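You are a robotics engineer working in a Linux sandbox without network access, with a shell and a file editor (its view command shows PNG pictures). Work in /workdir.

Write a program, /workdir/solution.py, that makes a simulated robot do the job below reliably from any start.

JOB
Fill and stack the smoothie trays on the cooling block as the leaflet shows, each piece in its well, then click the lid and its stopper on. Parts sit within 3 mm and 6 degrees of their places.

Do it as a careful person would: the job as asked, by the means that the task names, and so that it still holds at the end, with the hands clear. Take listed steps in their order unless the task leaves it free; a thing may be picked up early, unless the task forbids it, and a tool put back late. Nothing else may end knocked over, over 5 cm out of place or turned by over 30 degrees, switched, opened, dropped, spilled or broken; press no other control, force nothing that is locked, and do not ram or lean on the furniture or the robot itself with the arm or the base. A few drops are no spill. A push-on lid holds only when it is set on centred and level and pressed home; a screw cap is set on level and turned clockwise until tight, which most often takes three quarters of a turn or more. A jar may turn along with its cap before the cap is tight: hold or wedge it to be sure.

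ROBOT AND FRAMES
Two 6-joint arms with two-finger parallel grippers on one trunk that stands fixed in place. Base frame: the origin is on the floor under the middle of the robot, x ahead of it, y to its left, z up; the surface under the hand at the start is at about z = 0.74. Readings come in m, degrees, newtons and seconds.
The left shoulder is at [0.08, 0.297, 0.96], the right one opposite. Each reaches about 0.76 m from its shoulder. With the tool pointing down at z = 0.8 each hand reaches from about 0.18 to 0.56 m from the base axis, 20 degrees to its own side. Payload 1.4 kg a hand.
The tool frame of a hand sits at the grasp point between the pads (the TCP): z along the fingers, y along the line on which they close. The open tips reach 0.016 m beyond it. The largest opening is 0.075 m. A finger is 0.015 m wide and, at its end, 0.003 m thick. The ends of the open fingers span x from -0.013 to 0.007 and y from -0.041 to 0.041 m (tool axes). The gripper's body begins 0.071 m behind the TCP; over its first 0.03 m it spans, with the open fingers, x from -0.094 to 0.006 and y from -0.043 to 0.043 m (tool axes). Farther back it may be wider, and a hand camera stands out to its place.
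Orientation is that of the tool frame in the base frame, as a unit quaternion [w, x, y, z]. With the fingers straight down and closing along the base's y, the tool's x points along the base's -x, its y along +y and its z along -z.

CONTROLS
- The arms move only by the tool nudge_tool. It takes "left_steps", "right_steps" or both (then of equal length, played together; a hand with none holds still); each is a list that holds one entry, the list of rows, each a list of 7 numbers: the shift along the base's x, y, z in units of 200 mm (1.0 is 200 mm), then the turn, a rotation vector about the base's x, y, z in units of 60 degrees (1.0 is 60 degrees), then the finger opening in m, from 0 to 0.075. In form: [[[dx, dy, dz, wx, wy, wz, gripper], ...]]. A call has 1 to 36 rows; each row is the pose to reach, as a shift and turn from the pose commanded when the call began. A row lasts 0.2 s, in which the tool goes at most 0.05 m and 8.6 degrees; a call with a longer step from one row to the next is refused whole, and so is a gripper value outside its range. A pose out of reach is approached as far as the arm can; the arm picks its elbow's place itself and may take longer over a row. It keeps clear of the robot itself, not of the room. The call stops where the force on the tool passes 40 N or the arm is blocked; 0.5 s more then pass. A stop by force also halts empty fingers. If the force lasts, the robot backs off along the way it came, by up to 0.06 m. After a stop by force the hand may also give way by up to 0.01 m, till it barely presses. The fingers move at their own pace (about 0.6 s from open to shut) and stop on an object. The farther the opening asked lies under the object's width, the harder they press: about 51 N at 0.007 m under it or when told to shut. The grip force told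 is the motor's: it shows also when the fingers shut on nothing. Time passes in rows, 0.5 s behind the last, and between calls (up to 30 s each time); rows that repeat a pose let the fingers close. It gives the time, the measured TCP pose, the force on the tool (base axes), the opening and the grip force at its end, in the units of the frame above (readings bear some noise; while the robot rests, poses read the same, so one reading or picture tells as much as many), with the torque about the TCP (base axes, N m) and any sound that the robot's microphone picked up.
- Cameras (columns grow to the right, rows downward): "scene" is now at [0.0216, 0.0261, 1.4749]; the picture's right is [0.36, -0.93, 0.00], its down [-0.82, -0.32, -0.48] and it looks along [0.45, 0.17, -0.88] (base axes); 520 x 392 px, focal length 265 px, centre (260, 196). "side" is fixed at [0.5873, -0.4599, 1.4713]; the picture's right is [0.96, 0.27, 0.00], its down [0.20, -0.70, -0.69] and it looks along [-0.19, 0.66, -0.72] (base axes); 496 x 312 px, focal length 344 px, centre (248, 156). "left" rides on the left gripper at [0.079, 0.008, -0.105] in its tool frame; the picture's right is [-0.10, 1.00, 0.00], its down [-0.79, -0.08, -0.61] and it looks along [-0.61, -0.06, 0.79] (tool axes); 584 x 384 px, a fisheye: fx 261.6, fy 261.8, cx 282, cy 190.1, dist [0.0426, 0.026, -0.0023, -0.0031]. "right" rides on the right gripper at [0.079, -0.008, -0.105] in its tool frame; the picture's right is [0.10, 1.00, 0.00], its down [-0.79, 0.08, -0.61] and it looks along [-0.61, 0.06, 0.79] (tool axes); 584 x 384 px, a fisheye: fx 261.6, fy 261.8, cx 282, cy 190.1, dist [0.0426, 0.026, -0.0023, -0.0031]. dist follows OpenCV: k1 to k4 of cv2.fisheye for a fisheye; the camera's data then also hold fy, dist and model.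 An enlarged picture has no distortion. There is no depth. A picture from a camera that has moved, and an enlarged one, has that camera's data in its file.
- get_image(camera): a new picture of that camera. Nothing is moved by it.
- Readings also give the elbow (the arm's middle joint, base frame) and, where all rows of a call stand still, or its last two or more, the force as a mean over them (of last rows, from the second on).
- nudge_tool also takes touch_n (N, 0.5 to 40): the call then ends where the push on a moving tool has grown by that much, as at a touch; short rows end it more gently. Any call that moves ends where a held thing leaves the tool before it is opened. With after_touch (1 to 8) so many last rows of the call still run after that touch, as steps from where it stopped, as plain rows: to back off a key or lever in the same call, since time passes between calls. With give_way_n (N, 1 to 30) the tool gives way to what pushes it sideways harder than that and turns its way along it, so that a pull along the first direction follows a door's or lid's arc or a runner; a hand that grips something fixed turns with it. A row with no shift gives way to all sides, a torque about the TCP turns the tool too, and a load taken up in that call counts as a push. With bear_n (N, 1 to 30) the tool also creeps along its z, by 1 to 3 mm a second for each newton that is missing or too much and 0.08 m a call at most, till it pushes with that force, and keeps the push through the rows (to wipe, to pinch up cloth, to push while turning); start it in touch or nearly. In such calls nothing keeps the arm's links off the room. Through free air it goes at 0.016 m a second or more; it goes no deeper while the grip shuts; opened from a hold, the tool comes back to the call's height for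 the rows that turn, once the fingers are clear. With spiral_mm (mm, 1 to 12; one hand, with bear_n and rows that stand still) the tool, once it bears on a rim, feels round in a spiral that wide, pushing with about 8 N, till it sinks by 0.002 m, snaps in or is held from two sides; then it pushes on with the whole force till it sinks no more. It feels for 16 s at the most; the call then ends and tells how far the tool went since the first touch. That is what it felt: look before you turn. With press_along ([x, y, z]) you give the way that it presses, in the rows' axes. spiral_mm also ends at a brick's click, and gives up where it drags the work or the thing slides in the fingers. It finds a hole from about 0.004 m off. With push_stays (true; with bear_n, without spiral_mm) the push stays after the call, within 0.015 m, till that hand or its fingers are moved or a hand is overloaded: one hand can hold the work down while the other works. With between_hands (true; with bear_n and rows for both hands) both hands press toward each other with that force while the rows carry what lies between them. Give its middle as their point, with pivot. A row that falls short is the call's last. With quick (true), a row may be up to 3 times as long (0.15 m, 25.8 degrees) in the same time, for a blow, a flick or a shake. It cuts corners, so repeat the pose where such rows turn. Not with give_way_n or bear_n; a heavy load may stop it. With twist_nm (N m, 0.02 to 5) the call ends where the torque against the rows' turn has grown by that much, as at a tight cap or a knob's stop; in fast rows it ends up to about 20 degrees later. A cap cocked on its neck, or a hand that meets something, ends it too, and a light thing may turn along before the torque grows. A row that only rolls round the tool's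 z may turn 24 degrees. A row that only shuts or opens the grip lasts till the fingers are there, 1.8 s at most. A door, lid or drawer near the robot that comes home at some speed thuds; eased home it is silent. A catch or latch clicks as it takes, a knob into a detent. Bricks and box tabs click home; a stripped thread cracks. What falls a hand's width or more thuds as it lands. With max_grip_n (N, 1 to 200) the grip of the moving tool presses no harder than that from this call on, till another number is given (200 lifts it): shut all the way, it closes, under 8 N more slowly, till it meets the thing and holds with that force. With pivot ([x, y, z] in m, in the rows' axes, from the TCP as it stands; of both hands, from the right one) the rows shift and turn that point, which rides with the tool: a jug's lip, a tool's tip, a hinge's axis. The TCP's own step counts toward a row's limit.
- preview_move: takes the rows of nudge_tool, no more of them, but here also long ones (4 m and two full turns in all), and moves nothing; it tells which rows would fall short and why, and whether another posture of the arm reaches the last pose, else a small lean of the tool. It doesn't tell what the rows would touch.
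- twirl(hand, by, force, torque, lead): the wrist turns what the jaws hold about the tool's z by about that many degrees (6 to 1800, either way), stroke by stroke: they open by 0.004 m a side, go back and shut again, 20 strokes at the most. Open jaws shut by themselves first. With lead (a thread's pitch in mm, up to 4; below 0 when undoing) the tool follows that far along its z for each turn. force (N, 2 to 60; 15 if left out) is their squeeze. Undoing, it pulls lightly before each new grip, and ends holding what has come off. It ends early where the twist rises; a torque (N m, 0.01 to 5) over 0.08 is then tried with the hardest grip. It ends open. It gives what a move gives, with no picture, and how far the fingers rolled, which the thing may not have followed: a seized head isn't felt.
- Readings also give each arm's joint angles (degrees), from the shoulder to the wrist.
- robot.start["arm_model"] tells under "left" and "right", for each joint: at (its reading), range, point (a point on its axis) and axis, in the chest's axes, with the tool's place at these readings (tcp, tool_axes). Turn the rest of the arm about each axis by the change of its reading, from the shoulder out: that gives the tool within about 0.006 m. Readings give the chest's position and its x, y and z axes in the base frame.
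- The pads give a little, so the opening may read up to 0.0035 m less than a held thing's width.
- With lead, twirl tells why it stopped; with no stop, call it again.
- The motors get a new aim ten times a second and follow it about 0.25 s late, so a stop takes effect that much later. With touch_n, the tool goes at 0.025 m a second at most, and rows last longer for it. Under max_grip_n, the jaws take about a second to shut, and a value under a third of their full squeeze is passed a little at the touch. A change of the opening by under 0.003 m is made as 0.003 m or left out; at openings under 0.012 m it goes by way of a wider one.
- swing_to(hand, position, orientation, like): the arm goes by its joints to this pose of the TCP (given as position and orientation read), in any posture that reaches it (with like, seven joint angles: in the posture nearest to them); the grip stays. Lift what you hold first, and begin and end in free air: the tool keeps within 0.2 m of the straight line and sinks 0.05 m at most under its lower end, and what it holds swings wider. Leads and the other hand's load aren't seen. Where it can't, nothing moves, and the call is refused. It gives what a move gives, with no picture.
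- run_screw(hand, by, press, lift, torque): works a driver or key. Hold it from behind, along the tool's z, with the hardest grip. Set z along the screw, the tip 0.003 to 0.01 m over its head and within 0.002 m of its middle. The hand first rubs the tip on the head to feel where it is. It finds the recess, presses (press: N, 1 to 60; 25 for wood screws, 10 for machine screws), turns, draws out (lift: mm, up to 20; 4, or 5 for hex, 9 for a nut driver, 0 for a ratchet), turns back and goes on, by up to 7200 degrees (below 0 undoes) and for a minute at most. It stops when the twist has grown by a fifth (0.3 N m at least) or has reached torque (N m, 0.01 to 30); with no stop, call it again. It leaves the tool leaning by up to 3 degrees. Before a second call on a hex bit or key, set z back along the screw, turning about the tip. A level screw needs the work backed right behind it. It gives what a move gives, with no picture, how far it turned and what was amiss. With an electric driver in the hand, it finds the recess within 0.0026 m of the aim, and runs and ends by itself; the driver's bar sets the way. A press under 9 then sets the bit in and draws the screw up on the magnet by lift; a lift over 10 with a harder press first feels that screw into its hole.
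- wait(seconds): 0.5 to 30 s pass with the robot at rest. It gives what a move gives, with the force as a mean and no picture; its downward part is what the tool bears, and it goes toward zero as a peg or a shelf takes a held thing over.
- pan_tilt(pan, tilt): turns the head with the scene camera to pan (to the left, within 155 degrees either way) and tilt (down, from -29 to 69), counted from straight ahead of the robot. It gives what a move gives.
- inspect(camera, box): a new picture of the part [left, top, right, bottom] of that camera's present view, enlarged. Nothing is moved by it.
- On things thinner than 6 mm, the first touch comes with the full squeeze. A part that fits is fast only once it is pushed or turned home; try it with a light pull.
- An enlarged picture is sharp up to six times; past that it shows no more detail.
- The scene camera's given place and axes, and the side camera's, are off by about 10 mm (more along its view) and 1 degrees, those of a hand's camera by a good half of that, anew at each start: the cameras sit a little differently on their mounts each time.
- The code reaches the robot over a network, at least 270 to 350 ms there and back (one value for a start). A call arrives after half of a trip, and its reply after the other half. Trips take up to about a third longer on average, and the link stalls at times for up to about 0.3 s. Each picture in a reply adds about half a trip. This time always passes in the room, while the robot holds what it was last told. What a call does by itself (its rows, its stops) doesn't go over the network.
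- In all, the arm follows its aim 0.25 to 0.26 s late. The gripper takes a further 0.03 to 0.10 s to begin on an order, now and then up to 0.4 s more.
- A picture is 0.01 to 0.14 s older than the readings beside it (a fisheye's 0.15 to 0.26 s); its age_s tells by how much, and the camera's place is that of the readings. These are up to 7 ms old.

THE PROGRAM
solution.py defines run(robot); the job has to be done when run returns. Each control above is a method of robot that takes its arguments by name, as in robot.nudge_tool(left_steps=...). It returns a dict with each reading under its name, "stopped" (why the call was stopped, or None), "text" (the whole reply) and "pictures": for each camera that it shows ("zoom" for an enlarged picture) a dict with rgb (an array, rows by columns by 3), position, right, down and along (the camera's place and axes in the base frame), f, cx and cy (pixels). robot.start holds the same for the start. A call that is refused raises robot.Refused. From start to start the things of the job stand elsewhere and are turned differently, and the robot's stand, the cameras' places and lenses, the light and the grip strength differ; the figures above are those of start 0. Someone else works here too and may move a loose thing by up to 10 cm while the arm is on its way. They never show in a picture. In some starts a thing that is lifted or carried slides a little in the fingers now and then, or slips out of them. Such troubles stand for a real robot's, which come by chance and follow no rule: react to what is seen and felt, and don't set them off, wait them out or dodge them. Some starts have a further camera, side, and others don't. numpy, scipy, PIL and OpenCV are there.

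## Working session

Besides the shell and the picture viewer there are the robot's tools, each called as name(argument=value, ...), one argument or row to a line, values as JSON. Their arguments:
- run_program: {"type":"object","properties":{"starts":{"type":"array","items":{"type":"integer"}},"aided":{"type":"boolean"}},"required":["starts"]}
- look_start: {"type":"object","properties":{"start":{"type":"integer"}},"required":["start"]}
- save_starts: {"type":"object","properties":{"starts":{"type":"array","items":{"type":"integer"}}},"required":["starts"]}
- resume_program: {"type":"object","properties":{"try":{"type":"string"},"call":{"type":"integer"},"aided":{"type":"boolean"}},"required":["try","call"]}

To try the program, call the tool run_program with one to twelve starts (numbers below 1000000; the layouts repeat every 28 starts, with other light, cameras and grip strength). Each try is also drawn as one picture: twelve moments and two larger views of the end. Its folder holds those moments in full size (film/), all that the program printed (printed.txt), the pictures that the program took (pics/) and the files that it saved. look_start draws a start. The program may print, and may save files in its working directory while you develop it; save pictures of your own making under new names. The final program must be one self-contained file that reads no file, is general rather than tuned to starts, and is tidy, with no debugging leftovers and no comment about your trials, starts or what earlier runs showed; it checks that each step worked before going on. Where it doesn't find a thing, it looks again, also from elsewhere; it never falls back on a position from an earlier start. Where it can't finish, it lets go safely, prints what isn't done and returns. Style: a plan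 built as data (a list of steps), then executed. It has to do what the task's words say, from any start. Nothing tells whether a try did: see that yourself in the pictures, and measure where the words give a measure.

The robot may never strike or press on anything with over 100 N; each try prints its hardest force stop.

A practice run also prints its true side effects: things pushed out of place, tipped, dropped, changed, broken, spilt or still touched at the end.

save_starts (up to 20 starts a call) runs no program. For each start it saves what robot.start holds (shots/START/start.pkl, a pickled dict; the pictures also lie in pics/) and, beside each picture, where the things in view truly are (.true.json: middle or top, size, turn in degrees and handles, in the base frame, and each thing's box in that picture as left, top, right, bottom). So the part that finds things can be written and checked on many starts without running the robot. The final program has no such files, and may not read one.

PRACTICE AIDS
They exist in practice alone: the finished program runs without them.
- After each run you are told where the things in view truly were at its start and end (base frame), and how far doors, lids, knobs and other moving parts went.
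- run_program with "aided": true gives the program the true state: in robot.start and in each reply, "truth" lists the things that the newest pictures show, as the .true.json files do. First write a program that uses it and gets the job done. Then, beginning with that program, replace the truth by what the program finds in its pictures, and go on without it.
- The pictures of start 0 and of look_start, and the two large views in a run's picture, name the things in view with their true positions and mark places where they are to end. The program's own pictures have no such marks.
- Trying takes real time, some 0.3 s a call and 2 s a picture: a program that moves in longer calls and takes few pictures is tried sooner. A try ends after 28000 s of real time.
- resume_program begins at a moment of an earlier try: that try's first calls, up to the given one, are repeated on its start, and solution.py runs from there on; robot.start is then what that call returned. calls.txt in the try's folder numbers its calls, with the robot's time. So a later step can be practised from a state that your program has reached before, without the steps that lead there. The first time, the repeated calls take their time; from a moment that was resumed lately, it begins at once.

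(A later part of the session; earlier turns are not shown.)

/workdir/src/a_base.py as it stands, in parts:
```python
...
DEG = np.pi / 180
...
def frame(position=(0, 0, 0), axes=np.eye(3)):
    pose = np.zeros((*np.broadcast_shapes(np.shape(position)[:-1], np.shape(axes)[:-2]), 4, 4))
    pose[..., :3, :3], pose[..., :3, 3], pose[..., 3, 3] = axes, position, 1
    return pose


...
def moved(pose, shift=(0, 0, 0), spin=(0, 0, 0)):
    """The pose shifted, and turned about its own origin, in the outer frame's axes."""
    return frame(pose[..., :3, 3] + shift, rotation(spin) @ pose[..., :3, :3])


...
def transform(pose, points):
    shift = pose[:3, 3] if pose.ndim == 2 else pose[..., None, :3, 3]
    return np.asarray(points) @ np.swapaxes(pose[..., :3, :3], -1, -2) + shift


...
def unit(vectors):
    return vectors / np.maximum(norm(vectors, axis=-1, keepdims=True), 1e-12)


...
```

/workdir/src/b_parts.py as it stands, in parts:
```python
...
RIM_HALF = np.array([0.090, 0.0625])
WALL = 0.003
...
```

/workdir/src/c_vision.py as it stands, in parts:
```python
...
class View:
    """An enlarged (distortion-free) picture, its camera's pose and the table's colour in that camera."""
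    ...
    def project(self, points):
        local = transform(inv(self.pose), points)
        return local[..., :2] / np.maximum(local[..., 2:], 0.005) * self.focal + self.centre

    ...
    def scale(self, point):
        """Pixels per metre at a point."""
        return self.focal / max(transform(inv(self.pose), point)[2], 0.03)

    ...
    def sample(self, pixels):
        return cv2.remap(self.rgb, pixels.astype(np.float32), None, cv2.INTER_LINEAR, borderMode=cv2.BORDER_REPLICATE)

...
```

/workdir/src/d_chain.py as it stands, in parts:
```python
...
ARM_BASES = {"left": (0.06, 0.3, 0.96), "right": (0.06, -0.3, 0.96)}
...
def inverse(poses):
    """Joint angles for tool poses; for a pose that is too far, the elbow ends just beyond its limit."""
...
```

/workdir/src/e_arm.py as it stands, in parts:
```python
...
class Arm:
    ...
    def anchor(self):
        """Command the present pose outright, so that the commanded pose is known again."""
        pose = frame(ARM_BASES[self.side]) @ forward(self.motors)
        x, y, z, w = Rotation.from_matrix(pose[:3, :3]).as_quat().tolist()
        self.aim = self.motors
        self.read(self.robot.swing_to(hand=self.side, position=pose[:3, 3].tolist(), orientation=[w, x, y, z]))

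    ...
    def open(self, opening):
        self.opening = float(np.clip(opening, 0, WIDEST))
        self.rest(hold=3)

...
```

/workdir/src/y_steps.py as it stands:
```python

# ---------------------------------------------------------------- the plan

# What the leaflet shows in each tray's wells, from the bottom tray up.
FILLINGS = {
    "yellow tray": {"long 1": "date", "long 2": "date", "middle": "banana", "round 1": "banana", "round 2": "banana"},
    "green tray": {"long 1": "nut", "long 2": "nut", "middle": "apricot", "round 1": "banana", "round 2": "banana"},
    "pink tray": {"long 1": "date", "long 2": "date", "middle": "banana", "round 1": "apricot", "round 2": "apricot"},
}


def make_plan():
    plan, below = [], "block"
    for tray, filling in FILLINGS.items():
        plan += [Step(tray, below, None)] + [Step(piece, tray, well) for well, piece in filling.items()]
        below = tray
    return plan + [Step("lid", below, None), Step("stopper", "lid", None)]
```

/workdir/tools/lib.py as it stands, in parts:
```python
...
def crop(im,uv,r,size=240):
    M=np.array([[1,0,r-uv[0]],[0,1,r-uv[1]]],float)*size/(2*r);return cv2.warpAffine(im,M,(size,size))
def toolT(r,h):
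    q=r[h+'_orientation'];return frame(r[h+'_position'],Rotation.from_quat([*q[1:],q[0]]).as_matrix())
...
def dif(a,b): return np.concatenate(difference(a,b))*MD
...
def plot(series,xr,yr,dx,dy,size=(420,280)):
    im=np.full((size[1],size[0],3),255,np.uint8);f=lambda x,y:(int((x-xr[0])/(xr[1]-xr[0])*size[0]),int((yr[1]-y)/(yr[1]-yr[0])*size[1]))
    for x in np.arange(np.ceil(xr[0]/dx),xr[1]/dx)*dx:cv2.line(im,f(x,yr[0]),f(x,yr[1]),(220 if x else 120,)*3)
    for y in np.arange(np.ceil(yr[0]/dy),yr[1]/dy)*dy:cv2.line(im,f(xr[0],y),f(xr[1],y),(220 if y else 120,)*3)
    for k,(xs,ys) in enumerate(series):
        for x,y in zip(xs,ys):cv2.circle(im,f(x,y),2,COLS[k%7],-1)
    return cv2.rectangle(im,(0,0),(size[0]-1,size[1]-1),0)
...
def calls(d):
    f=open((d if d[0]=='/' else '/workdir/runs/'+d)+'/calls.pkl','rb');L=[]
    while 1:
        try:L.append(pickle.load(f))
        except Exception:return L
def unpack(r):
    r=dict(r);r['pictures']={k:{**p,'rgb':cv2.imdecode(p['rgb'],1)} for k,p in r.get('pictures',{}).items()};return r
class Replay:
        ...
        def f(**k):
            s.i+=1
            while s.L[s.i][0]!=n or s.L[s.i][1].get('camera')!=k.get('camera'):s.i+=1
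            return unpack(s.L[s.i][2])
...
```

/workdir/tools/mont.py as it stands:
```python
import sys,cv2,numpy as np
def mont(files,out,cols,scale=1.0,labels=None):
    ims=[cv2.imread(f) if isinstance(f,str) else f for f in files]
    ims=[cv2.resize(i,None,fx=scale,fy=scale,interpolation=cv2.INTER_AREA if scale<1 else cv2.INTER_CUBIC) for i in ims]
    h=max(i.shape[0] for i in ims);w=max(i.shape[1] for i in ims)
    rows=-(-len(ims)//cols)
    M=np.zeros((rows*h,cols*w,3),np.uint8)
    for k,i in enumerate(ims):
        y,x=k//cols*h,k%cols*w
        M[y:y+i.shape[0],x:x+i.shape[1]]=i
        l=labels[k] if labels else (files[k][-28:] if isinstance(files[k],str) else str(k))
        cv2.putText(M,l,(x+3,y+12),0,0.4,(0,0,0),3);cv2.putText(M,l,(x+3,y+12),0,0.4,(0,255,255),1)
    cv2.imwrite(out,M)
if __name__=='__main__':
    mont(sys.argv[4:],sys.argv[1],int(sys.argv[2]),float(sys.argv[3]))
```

```bash
cd /workdir; cat >> tools/lib.py <<'E'
def qof(r,h):
    a=r[h+'_joint angles'];m=1 if h=='left' else -1;return np.array([-m*a[0],a[1],a[3],a[4],m*(a[5]-90),-m*a[6]])
def show(d,a=0,b=9999):
    n=-1
    for c in calls(d):
        if c[0]=='note':
            if a<=n<=b and 'msg' in c[2]:print('   #',c[2]['msg'])
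            continue
        n+=1
        if not a<=n<=b:continue
        if c[0]=='nudge_tool':
            h='left' if 'left_steps' in c[1] else 'right';r=c[2];rows=np.array(c[1][h+'_steps'][0]);f=lambda v,k=1:' '.join(f'{x:.{k}f}' for x in v)
            print(n,h[0],len(rows),'d',f(rows[-1,:3]*200),'| p',f(np.array(r[h+'_position'])*1e3),'| q',f(qof(r,h)),'| F',f(r[h+'_contact_force'],0),'| g',round(r[h+'_finger_gap']*1e3,1),r[h+'_finger_force'],r['stopped'] or '',r.get('sound',''))
        else:print(n,c[0],c[1].get('camera',''))
def pics(d,ns,cols=4,scale=.7,out='v/a.png'):
    L=[c for c in calls(d) if c[0]!='note'];ns=[n for n in ns if n<len(L) and L[n][2]['pictures']]
    mont([list(unpack(L[n][2])['pictures'].values())[0]['rgb'][...,::-1] for n in ns],out,cols,scale,[str(n) for n in ns])
E
tools/r <<'E'
from lib import *
show('013_start8',43,103);pics('013_start8',[*range(44,82),*range(88,104)])
E
```

```text
43 r 2 d -7.3 4.6 0.3 | p 16.2 -548.0 979.2 | q -99.8 4.9 99.6 75.3 -0.5 0.3 | F -0 -4 2 | g 75.0 0.1  
44 l 20 d 446.1 118.7 -163.0 | p 416.9 644.3 824.3 | q 46.4 60.9 47.4 65.8 3.3 -44.2 | F -5 -4 -0 | g 22.2 0.1  
45 inspect left
46 l 9 d -4.7 -2.3 -21.5 | p 416.5 646.0 807.6 | q 46.6 62.8 47.6 64.3 3.2 -44.2 | F -2 -2 0 | g 22.2 0.0  
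47 l 5 d 1.0 -0.4 6.3 | p 415.2 644.1 802.2 | q 46.6 62.6 49.2 63.1 3.2 -44.2 | F 1 2 -0 | g 22.2 0.2  
48 l 6 d 4.0 -3.5 -15.5 | p 417.6 643.7 787.8 | q 46.3 62.5 52.8 58.6 3.2 -44.1 | F 2 2 2 | g 22.2 0.0  
49 l 10 d -0.9 3.0 3.0 | p 417.2 643.9 787.9 | q 46.4 62.5 52.9 58.6 3.1 -44.1 | F 2 2 0 | g 2.5 54.8  
50 l 9 d 1.5 2.5 32.0 | p 411.7 639.2 796.1 | q 46.4 62.5 51.1 62.5 3.2 -44.2 | F -0 0 -2 | g 2.5 54.8  
51 l 31 d -6.9 -542.9 181.0 | p 413.0 108.3 989.1 | q -27.0 -12.3 138.7 -14.0 -3.9 0.5 | F 3 -1 -0 | g 2.5 55.2  
52 inspect scene
53 inspect left
54 l 13 d 28.3 -10.6 175.0 | p 444.9 92.7 1161.5 | q -26.8 -12.3 138.7 -56.5 -4.0 0.1 | F 1 1 -0 | g 2.5 55.3  
55 inspect scene
56 inspect left
57 l 12 d -59.6 31.1 118.8 | p 399.5 117.4 1275.1 | q -26.7 -12.7 138.7 -85.3 -3.6 -0.1 | F 1 -0 -1 | g 2.5 55.2  
58 inspect scene
59 inspect left
60 inspect left
61 l 29 d 98.3 197.6 -462.1 | p 482.6 316.9 832.6 | q -0.2 41.4 81.0 58.2 -8.4 79.0 | F -5 0 -2 | g 2.5 54.9  
62 inspect left
63 l 10 d -3.3 0.4 -36.9 | p 486.9 317.6 805.4 | q -0.1 44.0 83.1 52.9 -8.3 79.0 | F 0 0 2 | g 2.5 54.6  
64 l 6 d -3.2 0.9 5.1 | p 481.3 317.1 805.3 | q -0.0 44.3 82.6 54.7 -8.9 79.1 | F -4 -1 -0 | g 2.5 55.1  
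65 l 6 d 1.9 2.1 -1.6 | p 481.7 320.6 803.4 | q 0.5 44.6 82.5 54.6 -9.1 79.7 | F -2 -0 0 | g 2.5 54.8  
66 l 5 d 3.6 -0.4 3.5 | p 483.9 320.4 804.4 | q 0.6 45.0 81.5 55.2 -9.1 79.7 | F -5 -1 -1 | g 2.5 55.2  
67 l 5 d -6.3 -1.1 -4.5 | p 481.5 319.9 803.3 | q 0.6 45.2 81.5 55.8 -9.4 80.2 | F -4 -0 0 | g 2.5 55.4  
68 l 5 d 5.7 -0.0 4.4 | p 483.9 319.8 804.6 | q 0.6 45.5 80.6 56.1 -9.4 79.1 | F -5 -1 -0 | g 2.5 55.2  
69 l 6 d -6.0 -0.0 -5.3 | p 483.4 320.3 803.2 | q 0.6 45.6 80.6 56.3 -9.4 80.3 | F -1 -0 -0 | g 2.5 54.9  
70 l 5 d -2.9 -0.4 -0.4 | p 478.5 320.6 800.1 | q 0.8 46.2 80.6 57.0 -9.7 79.5 | F -5 1 -1 | g 2.5 55.6  
71 l 5 d 20.5 1.1 10.5 | p 493.4 321.0 808.8 | q 0.8 46.7 77.3 57.8 -9.7 80.6 | F -5 -0 -1 | g 2.5 54.6  
72 inspect scene
73 l 7 d -10.6 -1.3 -15.9 | p 495.7 319.8 803.6 | q 0.6 47.0 78.1 55.9 -9.3 79.6 | F 3 1 5 | g 2.5 55.4  
74 l 8 d -11.2 0.5 -3.1 | p 493.4 319.6 802.9 | q 0.7 47.0 78.3 56.2 -9.8 79.7 | F 3 1 4 | g 2.5 55.3  
75 l 7 d -4.3 1.0 -2.3 | p 491.2 318.6 800.7 | q 0.9 47.0 78.8 56.0 -10.6 79.7 | F 4 0 6 | g 2.5 55.5  
76 l 7 d -0.7 5.5 0.3 | p 491.1 319.9 800.7 | q 1.0 47.0 78.8 56.0 -10.4 79.8 | F 4 -1 6 | g 2.5 55.3  
77 inspect scene
78 l 4 d 28.8 -10.1 13.8 | p 495.8 317.0 803.4 | q -0.2 47.5 77.3 56.6 -8.4 79.0 | F -4 -0 1 | g 12.4 0.0  
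79 l 10 d 7.7 -3.2 49.1 | p 497.5 314.3 830.6 | q -1.3 47.4 71.3 64.1 -6.3 78.0 | F -1 0 -2 | g 12.4 0.0  
80 l 31 d -526.6 212.1 129.1 | p -21.9 531.7 974.6 | q 109.5 6.3 99.7 76.7 0.1 -0.7 | F -1 3 1 | g 12.4 0.0  
81 inspect scene
82 inspect scene
83 inspect scene
84 inspect scene
85 inspect scene
86 inspect scene
87 inspect scene
88 get_image scene
89 inspect scene
90 l 28 d 406.1 -394.0 -183.6 | p 388.1 127.7 803.7 | q -21.6 40.8 91.4 50.2 -4.8 -35.2 | F 0 0 1 | g 30.4 0.0  
91 inspect left
92 l 9 d 6.3 -1.0 -6.7 | p 388.6 132.8 779.6 | q -22.8 40.7 96.8 42.3 0.0 -37.2 | F 3 -0 -2 | g 30.4 0.0  
93 l 6 d 1.4 -1.0 -0.3 | p 392.2 129.8 790.6 | q -23.1 42.8 90.5 49.4 0.2 -37.1 | F -4 2 1 | g 30.4 0.1  
94 l 6 d -1.7 1.2 -3.6 | p 392.5 130.2 788.1 | q -23.3 44.9 87.7 52.0 0.7 -37.1 | F -2 1 0 | g 30.4 0.0  
95 l 6 d -12.4 5.8 -2.9 | p 379.1 136.2 785.5 | q -23.3 46.9 86.2 56.5 0.8 -37.1 | F -3 2 1 | g 30.4 0.1  
96 l 7 d 10.7 -5.5 -16.7 | p 394.1 129.6 772.1 | q -23.3 49.1 84.7 53.2 0.7 -37.1 | F 1 -0 1 | g 30.4 0.1  
97 l 6 d -18.7 8.5 -0.1 | p 378.9 136.2 771.3 | q -23.3 50.5 83.8 57.5 0.8 -37.1 | F -2 1 2 | g 30.4 0.0  
98 l 6 d 23.4 -10.3 2.4 | p 391.3 130.6 772.1 | q -23.3 52.7 79.2 59.4 0.8 -37.1 | F -4 2 0 | g 30.4 0.0  
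99 l 6 d -8.5 3.9 -7.7 | p 391.1 130.6 771.0 | q -23.4 54.0 77.3 61.1 0.9 -37.1 | F -3 1 4 | g 30.4 0.0  
100 l 6 d -6.1 3.0 3.0 | p 391.0 130.9 771.8 | q -23.4 55.3 75.2 63.4 0.9 -37.0 | F -2 2 4 | g 30.4 0.1  
101 l 10 d 17.7 -9.0 8.9 | p 397.9 127.3 774.0 | q -23.1 57.7 70.2 66.7 0.1 -37.0 | F -4 2 1 | g 19.2 3.6  
102 l 9 d 11.6 -5.4 32.6 | p 405.6 122.0 800.6 | q -23.0 58.7 62.4 74.5 -0.7 -37.0 | F -4 1 -0 | g 19.2 3.0  
103 inspect left
```

View /workdir/v/a.png

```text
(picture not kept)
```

```bash
cd /workdir; cat >> tools/lib.py <<'E'
def lags(d,h='left',a=0,b=9999):
    B=frame(ARM_BASES[h]);out=[]
    for n,c in enumerate([c for c in calls(d) if c[0]!='note']):
        if c[0]=='swing_to' and c[1]['hand']==h:o=c[1]['orientation'];C=frame(c[1]['position'],Rotation.from_quat([*o[1:],o[0]]).as_matrix());row=np.zeros(6);k=0
        elif c[0]=='nudge_tool' and h+'_steps' in c[1]:row=np.array(c[1][h+'_steps'][0][-1]);C=moved(C,row[:3]*.2,row[3:6]*60*DEG);k=len(c[1][h+'_steps'][0])
        else:continue
        if a<=n<=b:out.append((n,k,row[:3]*200,inverse(inv(B)@C)/DEG-qof(c[2],h),dif(C,toolT(c[2],h)),c[2]))
    return out
E
tools/r <<'E'
from lib import *
np.set_printoptions(precision=1)
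for n,k,d,l,e,r in lags('013_start8'):
    if n<66 or n>77 and n<95 or n==101:print(n,k,d.round(0),'lag',l,'cart',e)
L=[c for c in calls('013_start8') if c[0]!='note'];print(L[90][2]['text'][:900]);print(L[1][2]['text'][:300])
E
```

```text
3 0 [0. 0. 0.] lag [-0.1 -0.   0.   0.   0.  -0.1] cart [-0.2 -0.3  0.1  0.1 -0.   0. ]
4 23 [-345.  297.   19.] lag [ 0.5 -0.5 -0.7  0.8 -0.2  0.7] cart [-2.1 -1.1  5.4  0.5  0.  -0.1]
26 21 [ 497.  122. -104.] lag [-0.   1.6 -1.7 -0.3  0.1 -0.5] cart [ 3.9  4.3 -5.6  0.3 -0.3  0.5]
28 17 [ -43. -377.   -6.] lag [-0.4 -1.5  0.7  0.3 -0.7 -0.8] cart [-2.3 -4.7  7.2 -0.6 -0.5  0.3]
30 26 [-5.  1. -9.] lag [-0.3 -0.  -0.4  0.1 -0.1  0.7] cart [ 2.8 -2.   1.7 -0.  -0.4 -0.9]
32 13 [  62. -222.  -15.] lag [-0.2  1.5 -0.9  0.4 -0.2 -0.6] cart [-1.9 -2.1 -8.2  0.2  1.   0.3]
34 28 [-512.  473.  132.] lag [ 0.1 -1.   0.3  0.8  0.5  0.4] cart [-0.7 -5.3  3.6 -0.2  0.4 -0.2]
44 20 [ 446.  119. -163.] lag [-0.1  1.3 -0.9 -0.6  0.8 -0.6] cart [ 2.3  3.3 -6.9  0.8  0.3  0.5]
46 9 [ -5.  -2. -21.] lag [ 0.   1.4  0.1 -0.6  0.3 -0.1] cart [ -2.1  -0.7 -11.7  -0.5   0.9   0.1]
47 5 [ 1. -0.  6.] lag [-0.   0.   0.  -0.2  0.  -0. ] cart [ 0.3  0.8  0.   0.1 -0.1  0.1]
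48 6 [  4.  -3. -16.] lag [-0.3 -0.1  0.4 -0.3  0.  -0.1] cart [ 1.9 -2.3 -1.1 -0.  -0.  -0.3]
49 10 [-1.  3.  3.] lag [-0.1 -0.2 -0.2  0.   0.1 -0. ] cart [ 1.4  0.5  1.8  0.3 -0.2 -0.1]
50 9 [ 2.  2. 32.] lag [-0.  -2.5 -1.4  0.3 -0.1  0.1] cart [ 8.4  7.7 25.6  2.4 -2.5 -0.1]
51 31 [  -7. -543.  181.] lag [-0.2 -1.4  0.6 -2.5 -0.7  0.2] cart [ 0.2 -4.4 13.6 -1.7 -2.9 -1.1]
54 13 [ 28. -11. 175.] lag [-0.2 -0.2 -0.1 -3.2  0.1  0.4] cart [-3.4  0.7 16.3 -1.3 -3.3  0.1]
57 12 [-60.  31. 119.] lag [-0.1  0.2 -0.1 -6.9 -0.4  0.2] cart [-17.6   7.1  21.5  -2.7  -6.4  -0.2]
61 29 [  98.  198. -462.] lag [ 2.  -0.5  0.2  0.8 -3.3  2.3] cart [-2.4  5.2  1.8 -3.3  0.1 -0.3]
63 10 [ -3.   0. -37.] lag [ 1.8 -0.4  2.4 -0.7 -2.9  2. ] cart [-10.    4.8  -7.9  -2.9   1.1  -0. ]
64 6 [-3.  1.  5.] lag [ 1.9 -0.5  1.4  0.3 -2.5  2.1] cart [-7.6  6.2 -2.7 -2.6  0.9 -0.1]
65 6 [ 2.  2. -2.] lag [ 1.9 -0.5  1.3  0.1 -2.9  2. ] cart [-6.1  4.8 -2.3 -3.   0.5 -0. ]
78 4 [ 29. -10.  14.] lag [ 1.2 -0.7  1.4 -0.6 -2.   0.8] cart [-3.5  3.1 -1.3 -2.1 -0.   0.5]
79 10 [ 8. -3. 49.] lag [ 1.1 -3.8  1.5 -0.5 -2.1  1. ] cart [ 2.5  2.6 20.7 -2.3 -2.8  0.2]
80 31 [-527.  212.  129.] lag [ 0.8 -2.6  1.  -1.   0.6  0. ] cart [-4.6 -2.7  5.7  2.2  1.3  0.8]
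90 28 [ 406. -394. -184.] lag [-0.2 -2.1  5.2 -3.9  1.8 -0.6] cart [-8.5  7.3 -7.   1.4 -1.4  0.4]
92 9 [ 6. -1. -7.] lag [-1.  -4.9  5.3 -4.   2.3 -1.1] cart [-2.7  1.2 10.4  0.8 -4.3  0.2]
93 6 [ 1. -1. -0.] lag [-0.8 -2.3  3.9 -3.   2.1 -0.1] cart [-5.   3.2 -0.9  1.4 -2.2 -0.8]
94 6 [-2.  1. -4.] lag [-0.8 -2.3  4.3 -3.   2.1 -0. ] cart [-7.   4.  -2.   1.4 -1.7 -1. ]
101 10 [18. -9.  9.] lag [-0.3 -2.6  4.9 -3.3  0.8  0. ] cart [-6.3  3.2 -1.   0.3 -1.3 -0.6]
time_s: 184.5
left_position: [0.3881, 0.1277, 0.8037]
left_orientation: [-0.038, -0.119, 0.992, -0.027]
left_contact_force: [0.2, 0.1, 1.1]
left_mean force: [-0.21, -0.07, 1.23]
left_torque: [-0.03, 0.01, -0.02]
left_finger_gap: 0.0304
left_finger_force: 0.0
left_joint angles: [21.6, 40.8, 0.0, 91.4, 50.2, 85.2, 35.2]
left_elbow: [0.239, 0.229, 1.16]
right_position: [0.016, -0.543, 0.979]
right_orientation: [-0.004, 0.768, 0.64, -0.002]
right_contact_force: [1.1, -1.3, 0.1]
right_mean force: [-0.27, -1.22, 0.24]
right_torque: [-0.03, 0.01, -0.02]
right_finger_gap: 0.075
right_finger_force: 0.0
right_joint angles: [-100.0, 4.2, 0.0, 100.5, 75.4, 90.5, 0.4]
right_elbow: [0.0531, -0.3392, 1.2229]
left joints allow a turn about the tool's z of: [160.0, -80.0]
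chest position: [0.0, -0.0, 0.9601]
chest axes: [[1.0, 0.0, 0.0], [0.0, 1.0, 0.0], [0.0, 0.0, 1.0]]
head pan, tilt: [12.0, 58.0]
time_s: 1.5
left_position: [0.3193, 0.2348, 0.9625]
left_orientation: [0.0, 0.003, 1.0, 0.004]
left_contact_force: [0.5, 0.2, 0.5]
left_torque: [-0.02, 0.0, 0.02]
left_finger_gap: 0.075
left_finger_force: 0.0
left_joint angles: [12.4, 8.5, 0.0, 99.4, 72.2, 90.5, 12.1]
left_elbow: [0.1181, 0.2869, 1.
```

```bash
cd /workdir; tools/r <<'E'
from lib import *
L=[c for c in calls('013_start8') if c[0]!='note'];r=L[57][2];print([l for l in r['text'].split('\n') if not l.startswith(('left_','right_','chest','head'))],r['stopped']);print(L[0][2]['arm_model']['left']['range'])
ims=[]
for s in(4,9):
    G=pickle.load(open(f'runs/011_start{s}/log.pkl','rb'))
    if s==4:print([type(x).__name__ for x in G[3]],G[3][:3] if not isinstance(G[3],dict) else G[3].keys())
E
```

```text
['time_s: 121.8', 'left hand out of reach, approached as far as the arm can: row 7 (row 7: joint 4 at its end (1 is at the shoulder); short by 0.007 m and 3.0 degrees)', "left joints allow a turn about the tool's z of: [20.0, -20.0]"] None
[[-148.0, 173.0], [-88.0, 118.0], [0.0, 0.0], [2.0, 175.0], [-88.0, 88.0], [2.0, 178.0], [-118.0, 118.0]]
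['str', 'ndarray', 'ndarray', 'ndarray', 'list', 'float'] ('wait', array([-0.58,  0.17,  2.04,  0.97,  0.01,  0.59]), array([-0.58,  0.17,  2.06,  0.96,  0.01,  0.59]))
```

```bash
cd /workdir; tools/r <<'E'
from lib import *
ims=[];LL=[]
for j in(1,2):
 for s in(4,9):
    G=pickle.load(open(f'runs/011_start{s}/log.pkl','rb'))
    if s==4 and j==1:print(G[4],G[5])
    for i in range(4):
        P=[(g,p) for p,g in zip(G,G[1:]) if g[0]==i]
        k=[k for k in(1,2,3) if abs(P[0][0][k]).max()<.1][0];m=[m for m in(1,2,3) if m!=k]
        e=[np.std([g[a]-p[b]-g[k] for g,p in P]) for a,b in(m,m[::-1])];a,b=m if e[0]<e[1] else m[::-1]
        ims.append(plot([([g[k][j]/DEG for g,p in P],[(g[a]-g[b])[j]/DEG for g,p in P])],(-4.5,4.5),(-3,3),1,1,(300,200)));LL.append(f'j{j} s{s} sh{P[0][0][b][1]/DEG:.0f}')
mont(ims,'v/a.png',4,1,LL)
E
```

```text
(0, array([-0.57,  0.17,  2.04,  0.94, -0.01,  0.6 ]), array([-0.56,  0.17,  2.03,  0.92, -0.02,  0.61]), array([ 0.02, -0.  , -0.01, -0.05, -0.03,  0.02]), [32.5, 10.0, 0.0, 117.1, 53.6, 89.6, -34.2], 8.7) (0, array([-0.57,  0.17,  2.04,  0.95,  0.03,  0.6 ]), array([-0.57,  0.17,  2.04,  0.96,  0.04,  0.61]), array([-0.01, -0.  , -0.  ,  0.02,  0.05,  0.01]), [32.8, 10.0, 0.0, 117.1, 54.2, 91.9, -34.2], 10.8)
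```

View /workdir/v/a.png

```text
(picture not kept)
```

```bash
cd /workdir
tools/r <<'E'
from lib import *
A=calls('013_start8');L=[c for c in A if c[0]!='note'];st=[c[2] for c in A if c[1]=='state'][0];sh=[c[2] for c in A if c[1]=='show']
p=unpack(L[58][2])['pictures']['zoom'];v=View(p,st['head']@st['mis'],st['cast']);im=p['rgb'][...,::-1]
print(v.scale(sh[2]['pose'][:3,3])/1e3,unit(inv(sh[2]['pose'])[:3]@v.pose[:,3]),inv(sh[2]['pose'])[:3]@v.pose[:,3])
ims=[crop(im,(345,45),40,400),crop(im,(412,245),40,400)]
im=unpack(L[77][2])['pictures']['zoom']['rgb'][...,::-1];ims+=[crop(im,(415,290),40,400)]
S=pickle.load(open('/tmp/scenes.pkl','rb'));d=S[12];v=View(d['P'][3],d['C'],d['cast']);ims+=[crop(d['P'][3]['rgb'][...,::-1],(265,65),40,400)];mont(ims,'v/a.png',4)
# depth of the block's recess: profile down the far inner wall
for s in (12,8,2,6):
    d=S[s];v=View(d['P'][3],d['C'],d['cast']);o=[]
    for k,i in(('block',3),('green tray',5),('pink tray',6)):
        v=View(d['P'][i],d['C'],d['cast']);B=d['big'][k];eye=inv(B)[:3]@v.pose[:,3];a=np.argmax(abs(eye[:2]));zs=np.arange(0,.04,.0002);t=np.linspace(-.04,.04,60)
        P=np.zeros((len(zs),60,3));P[...,a]=-np.sign(eye[a])*(RIM_HALF[a]-WALL);P[...,1-a]=t;P[...,2]=-zs[:,None];g=v.sample(v.project(transform(B,P))).mean((1,2));o.append(zs[np.argmax(np.gradient(g))]*1e3)
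    print(s,np.array(o))
E
```

```text
2.1425075181734363 [ 0.84 -0.51  0.19] [ 0.32 -0.19  0.07]
12 [ 5.4 28.8 28.8]
8 [ 5.6 28.8 28.8]
2 [ 5.6 28.8 28.8]
6 [ 5.2 28.8 28.6]
```

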